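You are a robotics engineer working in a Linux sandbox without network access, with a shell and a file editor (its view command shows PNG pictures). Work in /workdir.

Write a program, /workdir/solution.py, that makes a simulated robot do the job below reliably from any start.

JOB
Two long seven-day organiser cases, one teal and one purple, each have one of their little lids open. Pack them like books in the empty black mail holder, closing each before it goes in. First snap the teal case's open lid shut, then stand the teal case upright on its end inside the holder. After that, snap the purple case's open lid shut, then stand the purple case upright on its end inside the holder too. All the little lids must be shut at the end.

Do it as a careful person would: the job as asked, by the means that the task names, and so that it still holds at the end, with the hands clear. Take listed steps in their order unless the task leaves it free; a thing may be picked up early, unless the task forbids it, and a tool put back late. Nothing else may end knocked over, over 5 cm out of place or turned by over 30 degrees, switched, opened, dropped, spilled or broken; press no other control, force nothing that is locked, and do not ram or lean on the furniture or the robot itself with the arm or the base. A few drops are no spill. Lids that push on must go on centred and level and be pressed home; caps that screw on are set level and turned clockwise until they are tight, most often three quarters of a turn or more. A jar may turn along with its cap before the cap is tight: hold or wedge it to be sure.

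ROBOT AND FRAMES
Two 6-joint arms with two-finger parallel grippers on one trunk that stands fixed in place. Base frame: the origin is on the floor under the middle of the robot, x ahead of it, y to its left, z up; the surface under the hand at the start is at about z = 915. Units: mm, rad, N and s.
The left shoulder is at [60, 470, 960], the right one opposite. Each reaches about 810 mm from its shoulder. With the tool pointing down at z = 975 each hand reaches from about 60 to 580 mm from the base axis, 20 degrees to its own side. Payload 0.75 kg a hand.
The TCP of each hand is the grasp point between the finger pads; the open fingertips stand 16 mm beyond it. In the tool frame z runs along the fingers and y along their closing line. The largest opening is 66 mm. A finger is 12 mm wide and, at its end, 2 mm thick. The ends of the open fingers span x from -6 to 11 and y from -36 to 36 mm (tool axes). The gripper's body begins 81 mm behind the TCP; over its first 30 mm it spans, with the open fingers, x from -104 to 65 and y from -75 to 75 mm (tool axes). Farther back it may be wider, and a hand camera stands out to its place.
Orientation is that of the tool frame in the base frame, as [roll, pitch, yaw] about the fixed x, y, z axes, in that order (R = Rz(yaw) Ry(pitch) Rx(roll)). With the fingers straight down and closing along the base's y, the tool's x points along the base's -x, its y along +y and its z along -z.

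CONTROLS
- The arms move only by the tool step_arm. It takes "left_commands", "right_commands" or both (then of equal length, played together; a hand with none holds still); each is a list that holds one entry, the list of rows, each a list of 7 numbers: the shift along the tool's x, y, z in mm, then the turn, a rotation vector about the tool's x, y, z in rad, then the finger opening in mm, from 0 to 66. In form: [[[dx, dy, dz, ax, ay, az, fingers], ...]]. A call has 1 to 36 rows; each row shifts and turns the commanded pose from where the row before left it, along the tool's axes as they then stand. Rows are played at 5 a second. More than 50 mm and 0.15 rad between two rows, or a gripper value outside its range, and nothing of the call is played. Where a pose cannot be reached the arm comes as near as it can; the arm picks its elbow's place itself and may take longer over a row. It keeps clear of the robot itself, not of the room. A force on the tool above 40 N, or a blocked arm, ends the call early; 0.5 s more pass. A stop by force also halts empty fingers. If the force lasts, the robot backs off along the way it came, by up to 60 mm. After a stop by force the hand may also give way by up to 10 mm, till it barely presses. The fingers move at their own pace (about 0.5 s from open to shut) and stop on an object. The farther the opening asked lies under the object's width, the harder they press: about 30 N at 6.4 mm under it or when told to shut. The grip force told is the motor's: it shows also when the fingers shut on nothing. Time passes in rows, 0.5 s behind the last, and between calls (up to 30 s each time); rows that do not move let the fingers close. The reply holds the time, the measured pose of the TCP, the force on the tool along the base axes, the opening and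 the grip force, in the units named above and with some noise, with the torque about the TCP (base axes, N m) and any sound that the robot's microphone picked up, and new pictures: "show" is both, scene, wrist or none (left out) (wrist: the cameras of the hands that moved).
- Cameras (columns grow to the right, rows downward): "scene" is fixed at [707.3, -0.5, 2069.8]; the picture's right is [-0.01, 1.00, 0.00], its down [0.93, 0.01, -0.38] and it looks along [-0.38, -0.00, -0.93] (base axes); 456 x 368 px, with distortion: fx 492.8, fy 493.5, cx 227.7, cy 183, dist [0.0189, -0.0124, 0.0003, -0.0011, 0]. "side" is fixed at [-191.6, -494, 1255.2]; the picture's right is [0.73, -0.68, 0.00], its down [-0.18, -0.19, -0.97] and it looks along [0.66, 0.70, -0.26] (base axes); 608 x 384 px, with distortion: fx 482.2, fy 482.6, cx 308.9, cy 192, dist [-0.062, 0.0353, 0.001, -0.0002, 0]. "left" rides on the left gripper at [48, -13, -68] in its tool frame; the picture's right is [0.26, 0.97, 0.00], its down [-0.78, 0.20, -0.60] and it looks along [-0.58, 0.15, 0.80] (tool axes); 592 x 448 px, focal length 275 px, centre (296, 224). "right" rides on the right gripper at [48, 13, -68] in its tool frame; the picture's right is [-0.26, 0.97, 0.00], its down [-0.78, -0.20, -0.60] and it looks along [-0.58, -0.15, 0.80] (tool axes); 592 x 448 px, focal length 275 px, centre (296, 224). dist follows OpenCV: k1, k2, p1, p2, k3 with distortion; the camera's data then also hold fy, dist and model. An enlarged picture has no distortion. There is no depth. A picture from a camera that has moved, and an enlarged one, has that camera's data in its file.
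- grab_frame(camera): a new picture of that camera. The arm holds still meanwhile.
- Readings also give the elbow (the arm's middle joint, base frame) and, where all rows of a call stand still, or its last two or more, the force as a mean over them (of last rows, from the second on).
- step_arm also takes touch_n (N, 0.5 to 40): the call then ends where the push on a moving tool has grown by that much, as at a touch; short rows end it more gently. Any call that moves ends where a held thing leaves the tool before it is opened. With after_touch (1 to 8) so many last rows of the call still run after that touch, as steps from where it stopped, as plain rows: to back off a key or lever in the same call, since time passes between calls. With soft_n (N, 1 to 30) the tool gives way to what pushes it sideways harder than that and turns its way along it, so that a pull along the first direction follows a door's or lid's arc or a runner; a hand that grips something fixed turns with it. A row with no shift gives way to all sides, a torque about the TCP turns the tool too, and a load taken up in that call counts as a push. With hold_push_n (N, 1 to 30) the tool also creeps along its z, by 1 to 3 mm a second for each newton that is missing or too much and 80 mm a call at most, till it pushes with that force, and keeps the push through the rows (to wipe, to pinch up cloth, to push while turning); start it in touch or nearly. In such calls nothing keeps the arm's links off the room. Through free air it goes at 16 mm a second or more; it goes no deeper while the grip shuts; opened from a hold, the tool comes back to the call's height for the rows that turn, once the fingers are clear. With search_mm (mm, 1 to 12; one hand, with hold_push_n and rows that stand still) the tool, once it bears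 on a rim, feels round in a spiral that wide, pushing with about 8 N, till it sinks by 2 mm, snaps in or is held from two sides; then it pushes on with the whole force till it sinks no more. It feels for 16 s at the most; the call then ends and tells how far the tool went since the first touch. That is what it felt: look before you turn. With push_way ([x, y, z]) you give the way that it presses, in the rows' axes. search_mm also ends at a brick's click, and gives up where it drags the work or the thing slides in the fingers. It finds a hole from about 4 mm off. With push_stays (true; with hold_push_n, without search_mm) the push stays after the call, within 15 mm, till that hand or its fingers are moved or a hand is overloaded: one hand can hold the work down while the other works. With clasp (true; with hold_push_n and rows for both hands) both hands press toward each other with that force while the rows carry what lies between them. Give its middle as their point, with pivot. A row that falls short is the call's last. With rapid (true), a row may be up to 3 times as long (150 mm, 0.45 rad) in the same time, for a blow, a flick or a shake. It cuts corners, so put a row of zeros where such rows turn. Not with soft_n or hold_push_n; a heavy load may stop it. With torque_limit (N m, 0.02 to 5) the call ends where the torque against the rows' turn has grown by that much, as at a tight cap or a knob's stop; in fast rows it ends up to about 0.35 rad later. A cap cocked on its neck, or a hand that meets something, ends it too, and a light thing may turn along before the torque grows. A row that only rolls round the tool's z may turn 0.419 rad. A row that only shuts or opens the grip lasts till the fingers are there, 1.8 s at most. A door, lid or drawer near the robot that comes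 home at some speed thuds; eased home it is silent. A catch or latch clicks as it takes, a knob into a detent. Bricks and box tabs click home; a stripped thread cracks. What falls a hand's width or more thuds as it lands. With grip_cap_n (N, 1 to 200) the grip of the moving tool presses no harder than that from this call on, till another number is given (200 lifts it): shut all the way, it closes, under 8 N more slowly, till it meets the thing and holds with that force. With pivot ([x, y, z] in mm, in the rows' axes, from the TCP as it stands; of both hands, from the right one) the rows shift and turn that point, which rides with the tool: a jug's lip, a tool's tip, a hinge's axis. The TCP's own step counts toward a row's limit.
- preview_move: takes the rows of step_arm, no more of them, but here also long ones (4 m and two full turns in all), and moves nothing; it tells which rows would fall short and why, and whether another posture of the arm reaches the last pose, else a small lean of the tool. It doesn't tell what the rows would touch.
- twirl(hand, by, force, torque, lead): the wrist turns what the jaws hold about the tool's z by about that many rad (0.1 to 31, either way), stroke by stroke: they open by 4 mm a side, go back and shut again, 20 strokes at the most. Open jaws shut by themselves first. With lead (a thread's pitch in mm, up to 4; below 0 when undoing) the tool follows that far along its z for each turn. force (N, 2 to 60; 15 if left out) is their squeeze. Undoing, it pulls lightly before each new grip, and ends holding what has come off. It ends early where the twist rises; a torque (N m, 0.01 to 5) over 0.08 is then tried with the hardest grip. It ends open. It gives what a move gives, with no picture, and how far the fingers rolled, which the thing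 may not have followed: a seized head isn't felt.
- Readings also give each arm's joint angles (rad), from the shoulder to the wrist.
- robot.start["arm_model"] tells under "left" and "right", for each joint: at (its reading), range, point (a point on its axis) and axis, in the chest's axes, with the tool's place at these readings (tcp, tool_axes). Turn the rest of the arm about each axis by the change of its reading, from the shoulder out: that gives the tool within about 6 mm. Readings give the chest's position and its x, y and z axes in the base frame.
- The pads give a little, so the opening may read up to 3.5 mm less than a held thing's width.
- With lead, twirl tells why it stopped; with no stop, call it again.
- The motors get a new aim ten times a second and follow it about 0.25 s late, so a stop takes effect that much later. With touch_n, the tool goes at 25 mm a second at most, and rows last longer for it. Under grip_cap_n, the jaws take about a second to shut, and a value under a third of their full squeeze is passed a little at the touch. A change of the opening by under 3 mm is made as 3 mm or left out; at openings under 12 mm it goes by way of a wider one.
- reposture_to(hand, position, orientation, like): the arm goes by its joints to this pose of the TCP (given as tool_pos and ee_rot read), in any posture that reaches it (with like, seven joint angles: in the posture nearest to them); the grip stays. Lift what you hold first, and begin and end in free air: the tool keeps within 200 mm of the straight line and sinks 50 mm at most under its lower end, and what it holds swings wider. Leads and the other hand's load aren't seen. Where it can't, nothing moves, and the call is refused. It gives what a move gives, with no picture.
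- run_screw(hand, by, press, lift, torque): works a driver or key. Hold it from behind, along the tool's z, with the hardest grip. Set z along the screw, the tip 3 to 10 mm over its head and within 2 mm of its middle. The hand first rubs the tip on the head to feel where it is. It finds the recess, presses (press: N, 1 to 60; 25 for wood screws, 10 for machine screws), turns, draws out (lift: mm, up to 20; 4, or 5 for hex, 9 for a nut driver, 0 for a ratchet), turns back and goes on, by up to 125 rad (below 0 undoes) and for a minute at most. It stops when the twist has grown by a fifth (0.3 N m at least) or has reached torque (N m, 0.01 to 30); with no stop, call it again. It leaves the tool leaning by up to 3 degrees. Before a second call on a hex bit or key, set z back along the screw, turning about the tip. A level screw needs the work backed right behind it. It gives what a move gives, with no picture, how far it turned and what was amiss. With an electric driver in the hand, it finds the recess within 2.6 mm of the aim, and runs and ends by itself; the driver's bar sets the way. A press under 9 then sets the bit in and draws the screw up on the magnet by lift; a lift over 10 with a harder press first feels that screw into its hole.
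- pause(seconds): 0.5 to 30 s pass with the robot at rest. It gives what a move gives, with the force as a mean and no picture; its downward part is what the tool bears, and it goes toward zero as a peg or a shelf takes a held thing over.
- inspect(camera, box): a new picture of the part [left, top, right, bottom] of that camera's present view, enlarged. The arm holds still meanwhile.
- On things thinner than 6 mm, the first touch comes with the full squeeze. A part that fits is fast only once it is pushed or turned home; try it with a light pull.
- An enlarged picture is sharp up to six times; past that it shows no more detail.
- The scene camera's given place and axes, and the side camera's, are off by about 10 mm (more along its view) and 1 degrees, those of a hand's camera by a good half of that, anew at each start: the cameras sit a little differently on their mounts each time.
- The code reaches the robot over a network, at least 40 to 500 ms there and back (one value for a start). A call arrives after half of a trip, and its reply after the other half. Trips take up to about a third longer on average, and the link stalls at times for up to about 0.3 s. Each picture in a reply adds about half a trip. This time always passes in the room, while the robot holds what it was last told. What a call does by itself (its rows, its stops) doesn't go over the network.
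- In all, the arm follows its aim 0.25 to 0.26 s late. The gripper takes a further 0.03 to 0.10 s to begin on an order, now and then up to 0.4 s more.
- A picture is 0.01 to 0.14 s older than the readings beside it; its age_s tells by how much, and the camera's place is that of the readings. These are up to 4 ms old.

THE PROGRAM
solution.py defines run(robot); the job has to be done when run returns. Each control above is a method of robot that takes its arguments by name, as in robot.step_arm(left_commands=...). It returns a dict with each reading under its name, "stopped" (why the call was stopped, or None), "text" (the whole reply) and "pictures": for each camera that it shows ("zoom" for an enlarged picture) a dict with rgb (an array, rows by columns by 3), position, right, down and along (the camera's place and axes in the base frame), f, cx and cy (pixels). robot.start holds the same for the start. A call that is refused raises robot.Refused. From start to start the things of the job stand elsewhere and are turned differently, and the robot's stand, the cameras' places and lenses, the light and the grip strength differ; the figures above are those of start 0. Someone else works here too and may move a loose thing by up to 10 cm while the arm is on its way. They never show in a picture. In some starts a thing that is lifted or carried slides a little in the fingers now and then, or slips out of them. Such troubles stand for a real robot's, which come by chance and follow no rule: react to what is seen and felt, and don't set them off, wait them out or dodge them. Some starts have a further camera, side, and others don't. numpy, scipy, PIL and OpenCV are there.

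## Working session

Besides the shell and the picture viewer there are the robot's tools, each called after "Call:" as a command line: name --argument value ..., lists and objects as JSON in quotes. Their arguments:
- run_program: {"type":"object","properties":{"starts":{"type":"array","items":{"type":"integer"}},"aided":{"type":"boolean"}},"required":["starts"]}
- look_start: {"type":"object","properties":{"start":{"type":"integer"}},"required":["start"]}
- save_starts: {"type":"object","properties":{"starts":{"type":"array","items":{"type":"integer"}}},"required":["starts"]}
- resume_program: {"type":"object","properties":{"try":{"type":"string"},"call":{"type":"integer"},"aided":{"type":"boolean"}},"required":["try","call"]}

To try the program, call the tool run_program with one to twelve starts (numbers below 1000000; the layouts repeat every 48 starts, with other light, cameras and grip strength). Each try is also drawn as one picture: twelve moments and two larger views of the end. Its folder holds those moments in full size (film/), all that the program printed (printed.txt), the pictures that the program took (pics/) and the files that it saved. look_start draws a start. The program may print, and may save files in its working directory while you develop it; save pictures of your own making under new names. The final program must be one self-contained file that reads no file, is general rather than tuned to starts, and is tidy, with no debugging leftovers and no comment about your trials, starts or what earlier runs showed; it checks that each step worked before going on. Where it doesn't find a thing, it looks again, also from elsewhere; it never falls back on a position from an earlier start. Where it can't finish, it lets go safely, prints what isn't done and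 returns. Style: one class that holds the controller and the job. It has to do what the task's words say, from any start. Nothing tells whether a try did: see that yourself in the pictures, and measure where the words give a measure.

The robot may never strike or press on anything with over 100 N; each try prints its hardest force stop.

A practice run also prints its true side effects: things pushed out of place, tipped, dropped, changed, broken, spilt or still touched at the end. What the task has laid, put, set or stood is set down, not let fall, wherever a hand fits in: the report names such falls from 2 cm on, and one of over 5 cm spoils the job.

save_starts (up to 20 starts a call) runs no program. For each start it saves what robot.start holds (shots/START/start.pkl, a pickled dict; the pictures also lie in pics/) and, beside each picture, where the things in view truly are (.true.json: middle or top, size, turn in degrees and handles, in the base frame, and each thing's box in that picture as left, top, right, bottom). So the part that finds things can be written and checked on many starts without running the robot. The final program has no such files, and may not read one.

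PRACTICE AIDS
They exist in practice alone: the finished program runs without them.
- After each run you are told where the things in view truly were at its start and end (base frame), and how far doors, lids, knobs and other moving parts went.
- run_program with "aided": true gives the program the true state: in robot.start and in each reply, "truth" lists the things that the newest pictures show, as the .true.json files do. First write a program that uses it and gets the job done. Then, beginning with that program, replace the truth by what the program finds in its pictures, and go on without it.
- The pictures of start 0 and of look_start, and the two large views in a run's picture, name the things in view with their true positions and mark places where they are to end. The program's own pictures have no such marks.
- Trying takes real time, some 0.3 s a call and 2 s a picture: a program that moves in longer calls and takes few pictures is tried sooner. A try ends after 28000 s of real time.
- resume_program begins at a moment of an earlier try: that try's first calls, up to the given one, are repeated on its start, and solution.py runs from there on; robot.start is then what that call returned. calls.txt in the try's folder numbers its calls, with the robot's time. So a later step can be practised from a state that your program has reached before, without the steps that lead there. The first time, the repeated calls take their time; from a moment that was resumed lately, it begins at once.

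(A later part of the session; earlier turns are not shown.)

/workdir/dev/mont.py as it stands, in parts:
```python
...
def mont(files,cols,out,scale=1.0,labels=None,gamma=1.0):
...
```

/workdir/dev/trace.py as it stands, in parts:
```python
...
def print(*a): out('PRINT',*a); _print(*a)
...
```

View /workdir/runs/028_start640/film.png

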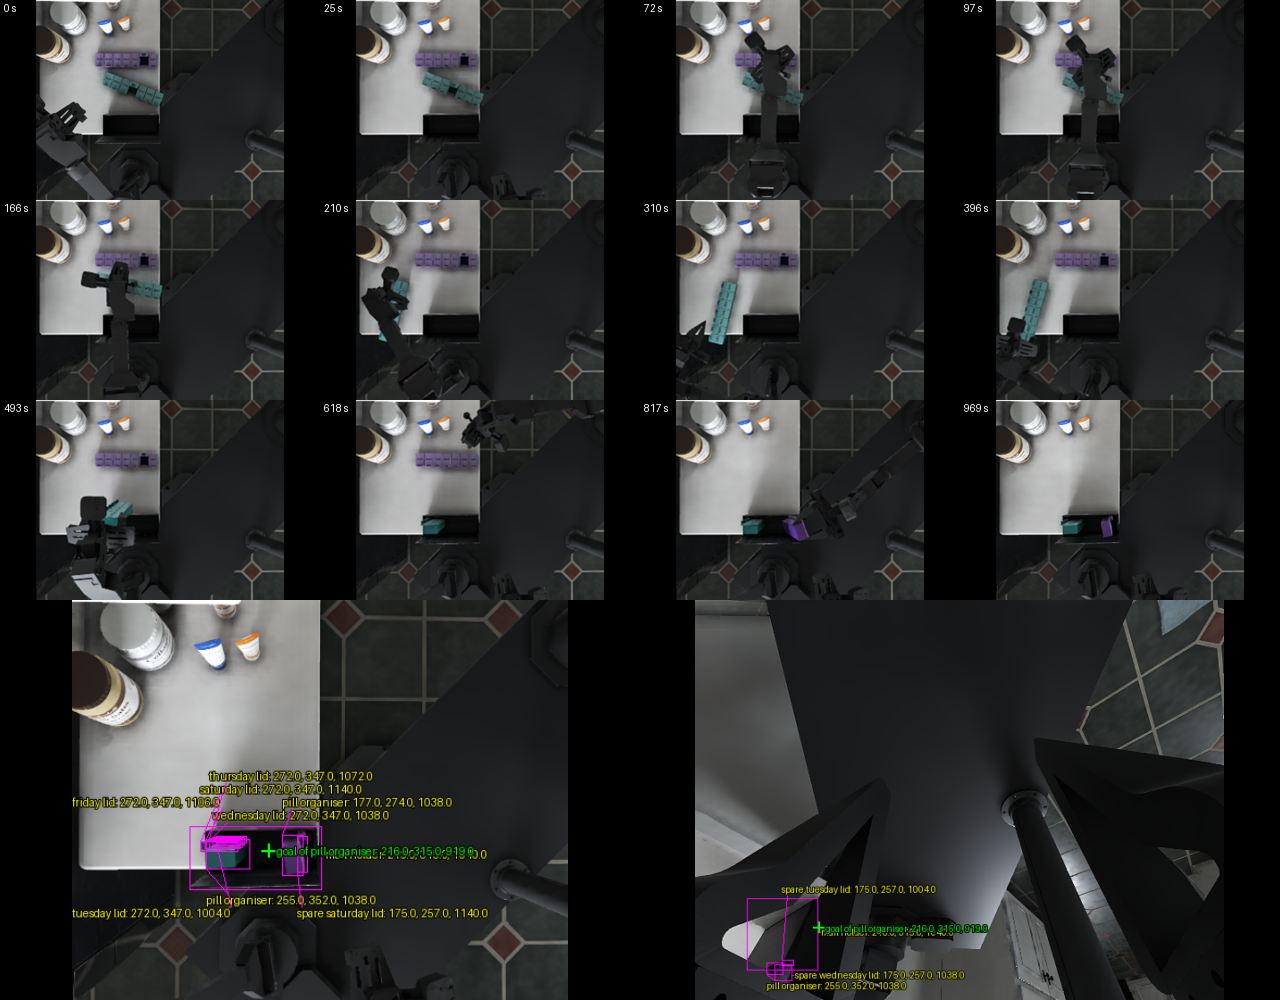

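View /workdir/runs/028_start669/film.png

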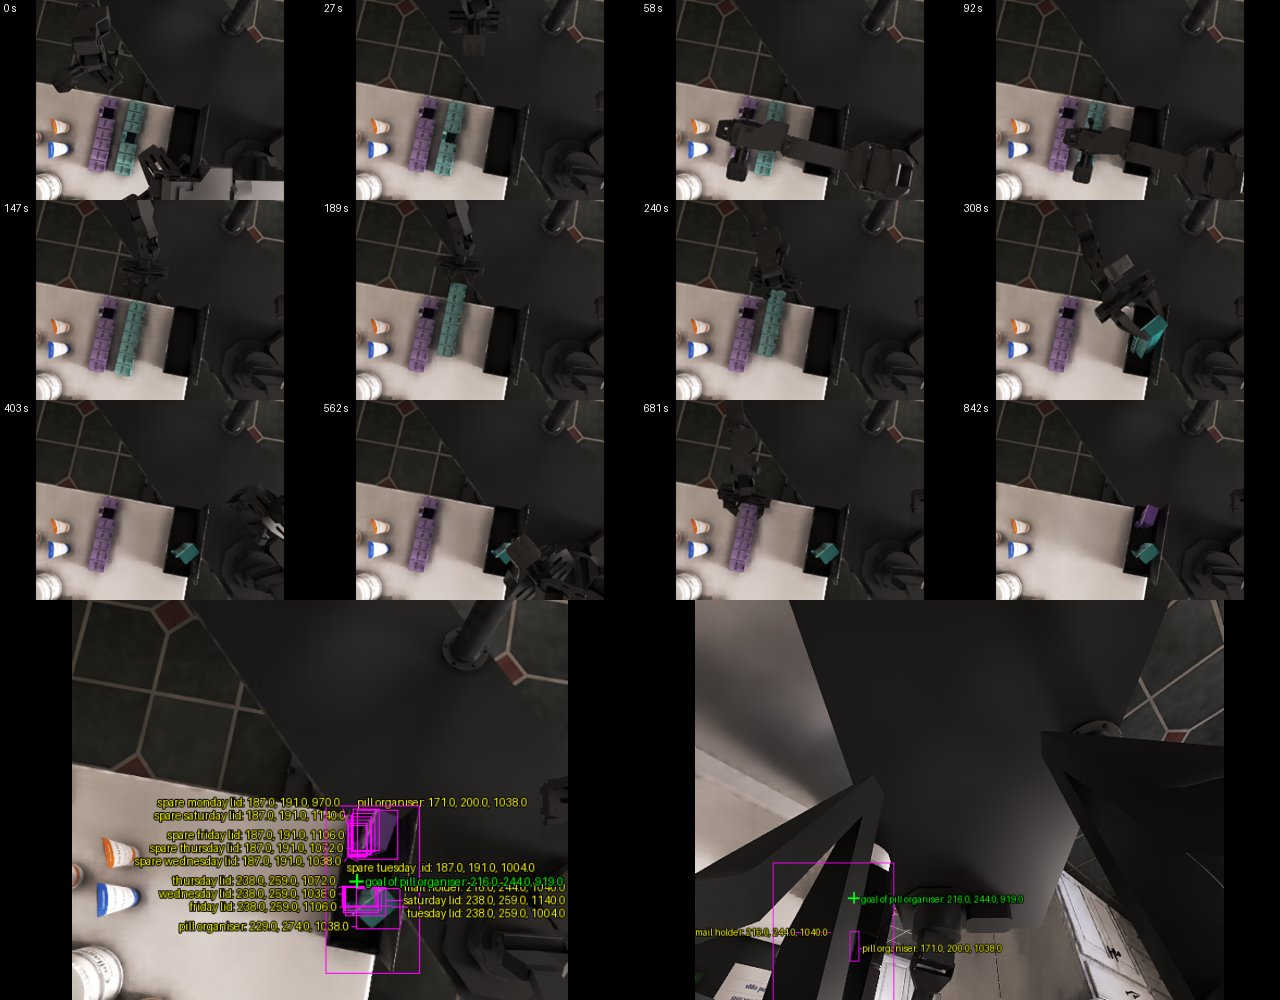

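```bash
cd /workdir && for d in runs/028_*; do echo "$d: $(cat $d/printed.txt | tr '\n' '|')"; done; ls runs/028_start640 runs/028_start640/film; grep -n "^class \|^def run" solution.py
```

```text
runs/028_start626: 
runs/028_start629: 
runs/028_start631: 
runs/028_start635: 
runs/028_start637: 
runs/028_start640: setback: the teal case has slipped out of the fingers|setback: the right hand is held up|
runs/028_start644: 
runs/028_start650: 
runs/028_start654: 
runs/028_start659: 
runs/028_start664: 
runs/028_start669: setback: the teal case is not seen where it should be|setback: the teal case is not seen where it should be|setback: the teal case has been moved|
runs/028_start640:
calls.txt
film
film.png
pics
printed.txt
solution.py

runs/028_start640/film:
00_0s.png
01_25s.png
02_72s.png
03_97s.png
04_166s.png
05_210s.png
06_310s.png
07_396s.png
08_493s.png
09_618s.png
10_817s.png
11_969s.png
1306:class Packer:
2121:def run(robot):
```

```bash
cd /workdir && sed -n 1,3p runs/028_start669/calls.txt | cut -c1-200; awk '{print}' runs/028_start669/calls.txt | cut -c1-150 | sed -n 140,235p; grep -n -B12 -A3 "not seen where it should be\|has been moved" solution.py | sed -n 1,110p
```

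```text
1 0.3 s grab_frame
2 0.6 s grab_frame
3 12.7 s inspect
140 294.8 s grab_frame
141 296.4 s step_arm
142 298.1 s step_arm
143 298.4 s grab_frame
144 298.7 s inspect
145 299.1 s inspect
146 308.1 s step_arm
147 309.4 s step_arm
148 310.7 s step_arm
149 312.8 s step_arm
150 314.0 s step_arm
151 314.2 s grab_frame
152 314.6 s inspect
153 314.9 s inspect
154 324.0 s step_arm
155 325.9 s step_arm
156 327.6 s step_arm
157 327.9 s grab_frame
158 328.2 s inspect
159 328.5 s inspect
160 337.6 s step_arm
161 339.1 s step_arm
162 340.4 s step_arm
163 340.6 s grab_frame
164 341.1 s inspect
165 341.5 s inspect
166 347.9 s step_arm
167 350.2 s step_arm
168 351.4 s step_arm
169 352.7 s step_arm
170 356.2 s step_arm
171 356.5 s grab_frame
172 356.9 s inspect
173 357.2 s inspect
174 363.0 s step_arm
175 366.2 s step_arm
176 369.5 s step_arm
177 369.8 s inspect
178 370.1 s inspect
179 403.2 s step_arm
180 405.0 s step_arm
181 406.1 s step_arm
182 407.5 s step_arm
183 407.8 s grab_frame
184 408.2 s inspect
185 408.6 s inspect
186 439.8 s step_arm
187 441.4 s step_arm
188 443.4 s step_arm
189 444.8 s step_arm
190 447.9 s step_arm
191 448.2 s inspect
192 448.5 s inspect
193 482.5 s step_arm
194 485.7 s step_arm
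195 487.4 s step_arm
196 488.6 s step_arm
197 488.9 s grab_frame
198 489.2 s inspect
199 489.5 s inspect
200 521.1 s step_arm
201 524.0 s step_arm
202 526.8 s step_arm
203 528.2 s step_arm
204 529.5 s step_arm
205 529.8 s grab_frame
206 530.1 s inspect
207 530.4 s inspect
208 561.6 s step_arm
209 562.8 s step_arm
210 564.4 s step_arm
211 566.5 s step_arm
212 569.5 s step_arm
213 572.0 s step_arm
214 574.5 s step_arm
215 574.8 s inspect
216 575.1 s inspect
217 608.1 s step_arm
218 610.9 s step_arm
219 612.4 s step_arm
220 613.6 s step_arm
221 613.8 s grab_frame
222 614.2 s inspect
223 614.5 s inspect
224 623.6 s step_arm
225 625.0 s step_arm
226 627.2 s step_arm
227 628.3 s step_arm
228 628.5 s grab_frame
229 630.8 s step_arm
230 632.1 s step_arm
231 633.4 s step_arm
232 639.0 s step_arm
233 640.5 s step_arm
234 640.7 s grab_frame
235 642.6 s step_arm
1317-                            opening=WIDE_OPEN, home=None, seen_at=None, trail=[]) for side in SHOULDER]
1318-        for arm in self.arms:
1319-            arm.lens = inv(self.reading(arm)) @ views[arm.side].T
1320-            arm.fingers = [self.finger_sight(arm, views[arm.side])]
1321-            assume(self.belief, arm.side, np.eye(4), (3, 3, 3, 1.5, 1.5, 4))
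1322-            assume(self.belief, arm.side + " lens", arm.lens, (4, 4, 5, 0.4, 0.4, 0.4))
1323-        self.found = []        # the things whose places are known
1324-        self.displaced = []    # those that the last look did not find there
1325-        self.lids = {name: {} for name in ("holder",) + COLOURS}      # the open lids, with their angles
1326-        self.touched = {}      # the cases that the fingers have been at, with the lids that are yet to snap shut
1327-        self.packed = []       # the cases that stand in the holder
1328-        self.held = None       # the case in the fingers: its colour, the arm, the grasp and the plan
1329:        self.corner = None     # where the holder first stood, once it has been moved
1330-        self.slots = None      # the places along the holder for the first case, with their costs
1331-        self.aim = None        # the pose that a hand last went for
1332-        self.shunned = []      # such poses that led to a setback
--
1618-        arm, colour = self.held.arm, self.held.colour
1619-        if share_seen(self.belief, self.sights([self.hand_shot(arm)], colour)) < 0.55:
1620-            self.look(arm)
1621-        return size_of(twist(load, inv(self.grasp()))) < 14
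1622-
1623-    def is_seen(self, sights):
1624-        return any(support(self.belief, [sight]) >= 10 for sight in sights)
1625-
1626-    def confirm(self, sights):
1627-        """Make sure that the last look saw a thing where it is believed to be, and found nothing moved."""
1628-        if self.displaced:
1629-            self.aim = None
1630:            raise RuntimeError(f"{title(self.displaced[0])} has been moved")
1631-        if not self.is_seen(sights):
1632:            raise RuntimeError(f"{title(sights[0].name)} is not seen where it should be")
1633-
1634-    def was_mistaken(self, sights):
1635-        """Whether a close look shows a case turned otherwise, or with other lids open; if so, that is believed."""
```

```bash
cd /workdir && grep -n -B14 -A4 "slipped out of the fingers" solution.py | sed -n 1,90p; grep -n -i "stop\|force" runs/028_start640/calls.txt runs/028_start637/calls.txt runs/028_start654/calls.txt | cut -c1-220 | head -20; cat dev/mont.py | head -30
```

```text
1718-            d = twist(here, goal)
1719-            count = int(max(np.linalg.norm(d[:3]), 280 * np.linalg.norm(d[3:])) / step) + 1
1720-            for T in nudge(here, d * np.arange(1, count + 1)[:, None] / count):
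1721-                rows.append([*twist(np.eye(4), inv(here) @ T).tolist(), float(arm.opening)])
1722-                here = T
1723-        arm.trail.append(self.hand(arm))
1724-        for first in range(0, len(rows), 36):
1725-            self.update(self.robot.step_arm(**{arm.side + "_commands": [rows[first:first + 36]]}, **options))
1726-            self.clicks += "heard" in self.now and "click" in str(self.now["heard"])
1727-            if options or self.now["stopped"]:
1728-                arm.lead = slack(arm.side, self.joints(arm)) * (0, 1, 0, 0, 0, 0)
1729-            if self.held and self.width(self.held.arm) < 15:
1730-                colour, self.held.arm.opening, self.held, self.aim = self.held.colour, WIDE_OPEN, None, None
1731-                self.found.remove(colour)
1732:                raise RuntimeError(f"{title(colour)} has slipped out of the fingers")
1733-            if self.now["stopped"]:
1734-                return False
1735-            if "out of reach" in self.now["text"] and size_of(twist(self.hand(arm), poses[-1])) > 20:
1736-                raise RuntimeError(f"the {arm.side} arm fell short")
import sys,cv2,numpy as np
def mont(files,cols,out,scale=1.0,labels=None,gamma=1.0):
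    ims=[]
    for i,f in enumerate(files):
        im=cv2.imread(f) if isinstance(f,str) else f
        if im is None: im=np.zeros((10,10,3),np.uint8)
        if gamma!=1: im=(255*(im/255.)**gamma).astype(np.uint8)
        im=cv2.resize(im,None,fx=scale,fy=scale,interpolation=cv2.INTER_CUBIC if scale>1 else cv2.INTER_AREA)
        if labels: cv2.putText(im,str(labels[i]),(4,16),0,0.55,(0,255,255),2)
        ims.append(im)
    h=max(i.shape[0] for i in ims); w=max(i.shape[1] for i in ims)
    rows=(len(ims)+cols-1)//cols
    M=np.zeros((rows*h,cols*w,3),np.uint8)
    for k,im in enumerate(ims):
        M[k//cols*h:k//cols*h+im.shape[0],k%cols*w:k%cols*w+im.shape[1]]=im
    cv2.imwrite(out,M)
```

```bash
cd /workdir && ls runs/028_start669/film runs/028_start669/pics | tr '\n' ' ' | cut -c1-2500; echo; ls runs/028_start640/pics | tr '\n' ' ' | cut -c1-3500; echo; awk '$2>290 && $2<500' runs/028_start640/calls.txt | tr '\n' ';' | cut -c1-3000
```

```text
runs/028_start669/film: 00_0s.png 01_27s.png 02_58s.png 03_92s.png 04_147s.png 05_189s.png 06_240s.png 07_308s.png 08_403s.png 09_562s.png 10_681s.png 11_842s.png  runs/028_start669/pics: 000_left.json 000_left.png 000_right.json 000_right.png 000_scene.json 000_scene.png 000_side.json 000_side.png 001_scene.json 001_scene.png 002_side.json 002_side.png 003_zoom.json 003_zoom.png 005_zoom.json 005_zoom.png 014_zoom.json 014_zoom.png 015_zoom.json 015_zoom.png 024_left.json 024_left.png 027_left.json 027_left.png 028_zoom.json 028_zoom.png 029_zoom.json 029_zoom.png 034_left.json 034_left.png 041_left.json 041_left.png 050_left.json 050_left.png 051_zoom.json 051_zoom.png 052_zoom.json 052_zoom.png 064_right.json 064_right.png 066_right.json 066_right.png 067_zoom.json 067_zoom.png 068_zoom.json 068_zoom.png 071_right.json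 071_right.png 078_right.json 078_right.png 079_zoom.json 079_zoom.png 080_zoom.json 080_zoom.png 082_right.json 082_right.png 085_right.json 085_right.png 087_right.json 087_right.png 088_zoom.json 088_zoom.png 089_zoom.json 089_zoom.png 094_right.json 094_right.png 095_zoom.json 095_zoom.png 096_zoom.json 096_zoom.png 104_right.json 104_right.png 105_zoom.json 105_zoom.png 106_zoom.json 106_zoom.png 114_right.json 114_right.png 115_zoom.json 115_zoom.png 116_zoom.json 116_zoom.png 120_right.json 120_right.png 129_right.json 129_right.png 130_zoom.json 130_zoom.png 131_zoom.json 131_zoom.png 133_right.json 133_right.png 134_right.json 134_right.png 135_zoom.json 135_zoom.png 136_zoom.json 136_zoom.png 139_right.json 139_right.png 141_right.json 141_right.png 143_right.json 143_right.png 145_right.json 145_right.png 147_right.json 147_right.png 149_right.json 149_right.png 150_zoom.json 150_zoom.png 151_zoom.json 151_zoom.png 154_right.json 154_right.png 156_right.json 156_right.png 158_right.json 158_right.png 160_right.json 160_right.png 162_right.json 162_right.png 164_right.json 164_right.png 167_right.json 167_right.png 168_zoom.json 168_zoom.png 169_zoom.json 169_zoom.png 176_right.json 176_right.png 177_zoom.json 177_zoom.png 178_zoom.json 178_zoom.png 183_right.json 183_right.png 184_zoom.json 184_zoom.png 185_zoom.json 185_zoom.png 189_right.json 189_right.png 190_zoom.json 190_zoom.png 191_zoom.json 191_zoom.png 198_right.json 198_right.png 199_zoom.json 199_zoom.png 200_zoom.json 200_zoom.png 205_zoom.json 205_zoom.png 206_zoom.json 206_zoom.png 212_left.json 212_left.png 213_zoom.json 213_zoom.png 214_zoom.json 214_zoom.png 221

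000_left.json 000_left.png 000_right.json 000_right.png 000_scene.json 000_scene.png 000_side.json 000_side.png 001_scene.json 001_scene.png 002_side.json 002_side.png 003_zoom.json 003_zoom.png 005_zoom.json 005_zoom.png 016_zoom.json 016_zoom.png 017_zoom.json 017_zoom.png 025_left.json 025_left.png 027_left.json 027_left.png 028_zoom.json 028_zoom.png 030_zoom.json 030_zoom.png 036_left.json 036_left.png 042_left.json 042_left.png 050_left.json 050_left.png 051_zoom.json 051_zoom.png 052_zoom.json 052_zoom.png 056_left.json 056_left.png 057_zoom.json 057_zoom.png 058_zoom.json 058_zoom.png 062_left.json 062_left.png 068_left.json 068_left.png 069_zoom.json 069_zoom.png 070_zoom.json 070_zoom.png 073_left.json 073_left.png 074_left.json 074_left.png 075_zoom.json 075_zoom.png 076_zoom.json 076_zoom.png 078_left.json 078_left.png 080_left.json 080_left.png 083_left.json 083_left.png 084_left.json 084_left.png 085_zoom.json 085_zoom.png 086_zoom.json 086_zoom.png 088_left.json 088_left.png 090_left.json 090_left.png 093_left.json 093_left.png 095_left.json 095_left.png 097_left.json 097_left.png 098_zoom.json 098_zoom.png 099_zoom.json 099_zoom.png 104_left.json 104_left.png 105_zoom.json 105_zoom.png 106_zoom.json 106_zoom.png 115_left.json 115_left.png 116_zoom.json 116_zoom.png 117_zoom.json 117_zoom.png 129_left.json 129_left.png 130_zoom.json 130_zoom.png 131_zoom.json 131_zoom.png 134_left.json 134_left.png 140_left.json 140_left.png 141_zoom.json 141_zoom.png 142_zoom.json 142_zoom.png 144_left.json 144_left.png 147_left.json 147_left.png 149_left.json 149_left.png 151_left.json 151_left.png 152_left.json 152_left.png 153_zoom.json 153_zoom.png 154_zoom.json 154_zoom.png 167_zoom.json 167_zoom.png 168_zoom.json 168_zoom.png 179_left.json 179_left.png 180_zoom.json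 180_zoom.png 181_zoom.json 181_zoom.png 185_left.json 185_left.png 190_left.json 190_left.png 191_zoom.json 191_zoom.png 192_zoom.json 192_zoom.png 194_left.json 194_left.png 196_left.json 196_left.png 197_zoom.json 197_zoom.png 198_zoom.json 198_zoom.png 202_left.json 202_left.png 203_zoom.json 203_zoom.png 204_zoom.json 204_zoom.png 206_left.json 206_left.png 207_zoom.json 207_zoom.png 208_zoom.json 208_zoom.png 217_left.json 217_left.png 218_zoom.json 218_zoom.png 219_zoom.json 219_zoom.png 227_left.json 227_left.png 228_zoom.json 228_zoom.png 230_zoom.json 230_zoom.png 233_left.json 233_left.png 240_left.json 240_left.png 241_zoom.json 241_zoom.png 242_zoom.json 242_zoom.png 245_left.json 245_left.png 247_left.json 247_left.png 249_left.json 249_left.png 251_left.json 251_left.png 253_left.json 253_left.png 255_left.json 255_left.png 257_left.json 257_left.png 258_left.json 258_left.png 259_zoom.json 259_zoom.png 260_zoom.json 260_zoom.png 262_left.json 262_left.png 264_left.json 264_left.png 266_left.json 266_left.png 268_left.json 268_left.png 271_left.json 271_left.png 273_left.json 273_left.png 275_left.json 275_left.png 277_left.json 277_left.png 278_zoom.json 278_zoom.png 279_zoom.json 279_zoom.png 282_left.json 282_left.png 283_zoom.json 283_zoom.png 284_zoom.json 284_zoom.png 289_left.json 289_left.png 290_zoom.json 290_zoom.png 291_zoom.json 291_zoom.png 295_left.json 295_left.png 296_zoom.json 296_zoom.png 297_zoom.json 297_zoom.png 299_left.json 299_left.png 300_zoom.json 300_zoom.png 301_zoom.json 301_zoom.png 308_left.json 308_left.png 309_zoom.json 309_zoom.png 310_zoom.json 310_zoom.png 316_zoom.json 316_zoom.png 317_zoom.json 317_zoom.png 323_right.j

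131 309.8 s step_arm;132 312.0 s step_arm;133 313.3 s step_arm;134 316.6 s step_arm;135 318.8 s step_arm;136 320.7 s step_arm;137 322.9 s step_arm;138 324.9 s step_arm;139 327.1 s step_arm;140 329.0 s step_arm;141 329.3 s inspect;142 329.7 s inspect;143 346.2 s step_arm;144 348.4 s step_arm;145 350.5 s step_arm;146 352.8 s step_arm;147 355.2 s step_arm;148 357.6 s step_arm;149 359.8 s step_arm;150 361.0 s step_arm;151 362.4 s step_arm;152 362.6 s grab_frame;153 363.0 s inspect;154 363.4 s inspect;155 372.0 s step_arm;156 373.2 s step_arm;157 373.4 s grab_frame;158 375.5 s step_arm;159 377.7 s step_arm;160 379.5 s step_arm;161 382.3 s step_arm;162 382.5 s grab_frame;163 382.9 s inspect;164 383.3 s inspect;165 388.2 s step_arm;166 388.5 s grab_frame;167 389.8 s step_arm;168 390.1 s grab_frame;169 390.5 s inspect;170 390.9 s inspect;171 396.0 s step_arm;172 397.2 s step_arm;173 397.4 s grab_frame;174 397.8 s inspect;175 398.2 s inspect;176 402.1 s step_arm;177 402.4 s grab_frame;178 402.8 s inspect;179 403.2 s inspect;180 408.1 s step_arm;181 410.5 s step_arm;182 413.1 s step_arm;183 415.4 s step_arm;184 416.8 s step_arm;185 418.2 s step_arm;186 420.9 s step_arm;187 421.2 s grab_frame;188 421.6 s inspect;189 421.9 s inspect;190 429.7 s step_arm;191 431.7 s step_arm;192 434.3 s step_arm;193 435.8 s step_arm;194 437.4 s step_arm;195 438.6 s step_arm;196 439.8 s step_arm;197 440.1 s grab_frame;198 440.4 s inspect;199 440.8 s inspect;200 447.7 s step_arm;201 448.9 s step_arm;202 449.1 s grab_frame;203 451.0 s step_arm;204 452.4 s step_arm;205 453.7 s step_arm;206 456.1 s step_arm;207 457.4 s step_arm;208 459.8 s step_arm;209 460.0 s grab_frame;210 460.4 s inspect;211 460.8 s inspect;212 466.5 s step_arm;213 466.8 s grab_frame;214 468.1 s step_arm;215 468.4 s grab_frame;216 470.1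 s step_arm;217 470.3 s grab_frame;218 472.1 s step_arm;219 472.3 s grab_frame;220 473.9 s step_arm;221 474.1 s grab_frame;222 476.0 s step_arm;223 476.2 s grab_frame;224 478.2 s step_arm;225 478.4 s grab_frame;226 478.8 s grab_frame;227 479.2 s inspect;228 479.6 s inspect;229 484.4 s step_arm;230 484.7 s grab_frame;231 486.7 s step_arm;232 487.0 s grab_frame;233 488.7 s step_arm;234 488.9 s grab_frame;235 490.7 s step_arm;236 490.9 s grab_frame;237 492.6 s step_arm;238 492.9 s grab_frame;239 494.6 s step_arm;240 494.9 s grab_frame;241 496.6 s step_arm;242 496.8 s grab_frame;243 498.4 s step_arm;244 498.6 s grab_frame;245 499.0 s inspect;246 499.3 s inspect;
```

```bash
cd /workdir && python - <<'E'
import sys,glob,os
sys.path.insert(0,'dev')
from mont import mont
f=sorted(glob.glob('runs/028_start669/pics/*_zoom.png'))
f=[x for x in f if 183<=int(os.path.basename(x)[:3])<=275]
print(len(f),[os.path.basename(x)[:3] for x in f])
mont(f[:24],6,'/tmp/m669.png',0.42,[os.path.basename(x)[:3] for x in f[:24]],0.7)
f=sorted(glob.glob('runs/028_start640/pics/*.png'))
f=[x for x in f if 128<=int(os.path.basename(x)[:3])<=192]
print(len(f),[os.path.basename(x)[:3] for x in f])
mont(f[:24],6,'/tmp/m640.png',0.42,[os.path.basename(x)[:8] for x in f[:24]],0.7)
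E
```

```text
20 ['184', '185', '190', '191', '199', '200', '205', '206', '213', '214', '221', '222', '229', '230', '238', '239', '248', '249', '256', '257']
23 ['129', '130', '131', '134', '140', '141', '142', '144', '147', '149', '151', '152', '153', '154', '167', '168', '179', '180', '181', '185', '190', '191', '192']
```

View /tmp/m669.png

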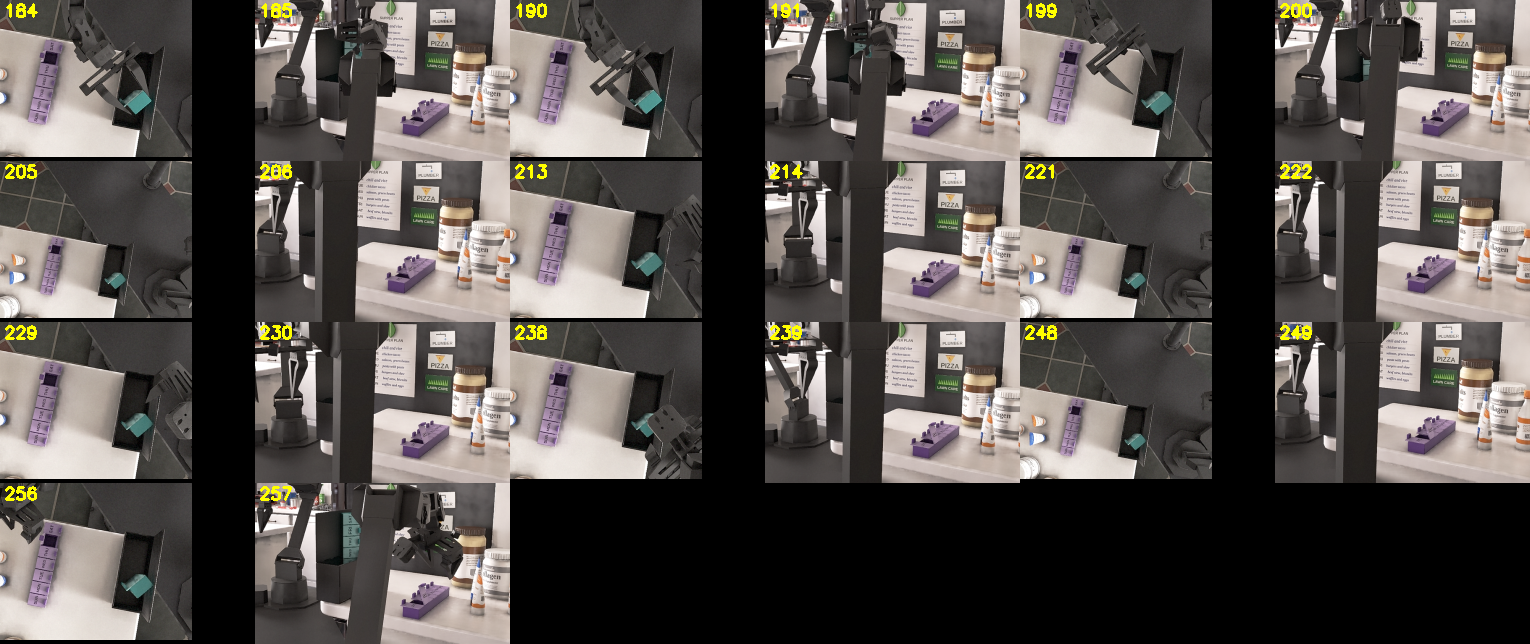

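View /tmp/m640.png

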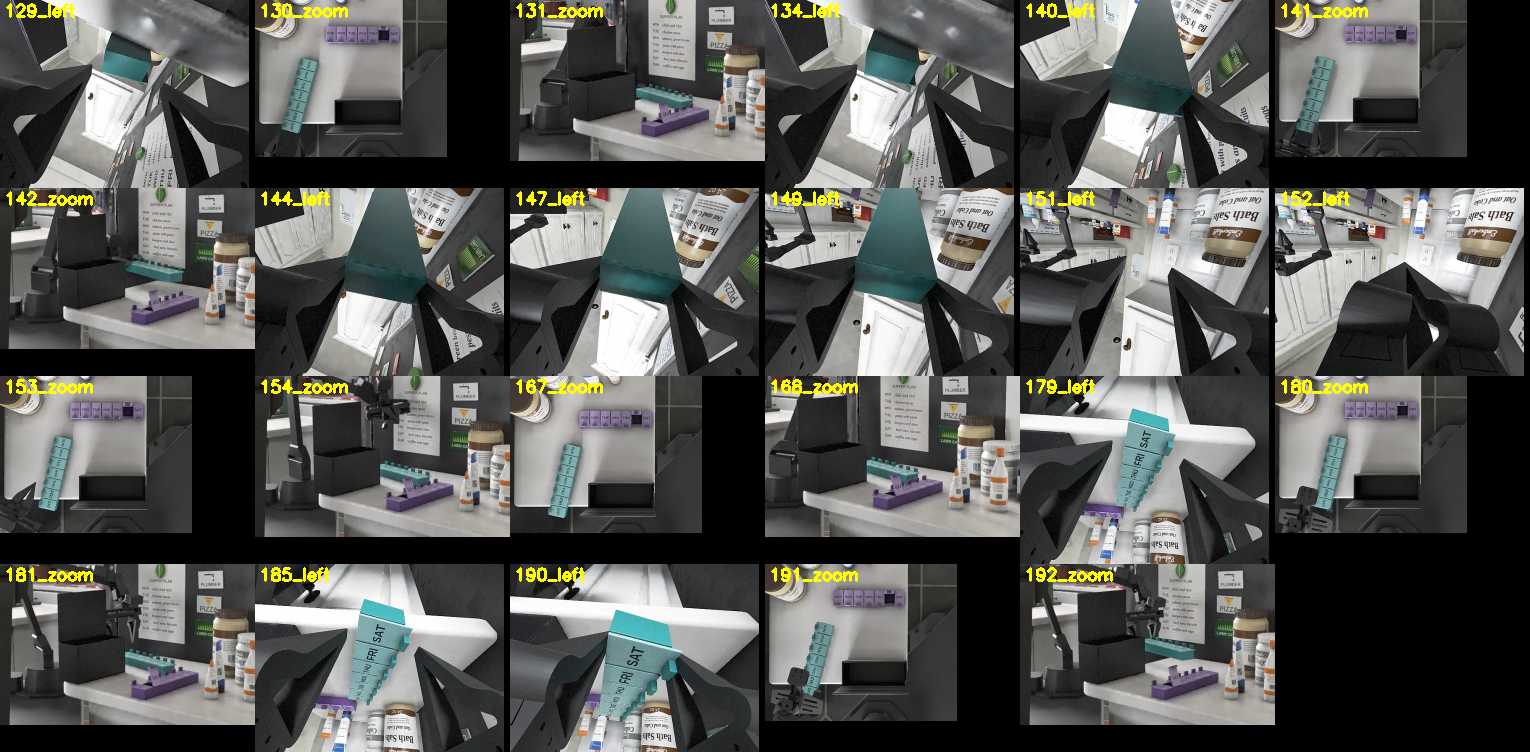

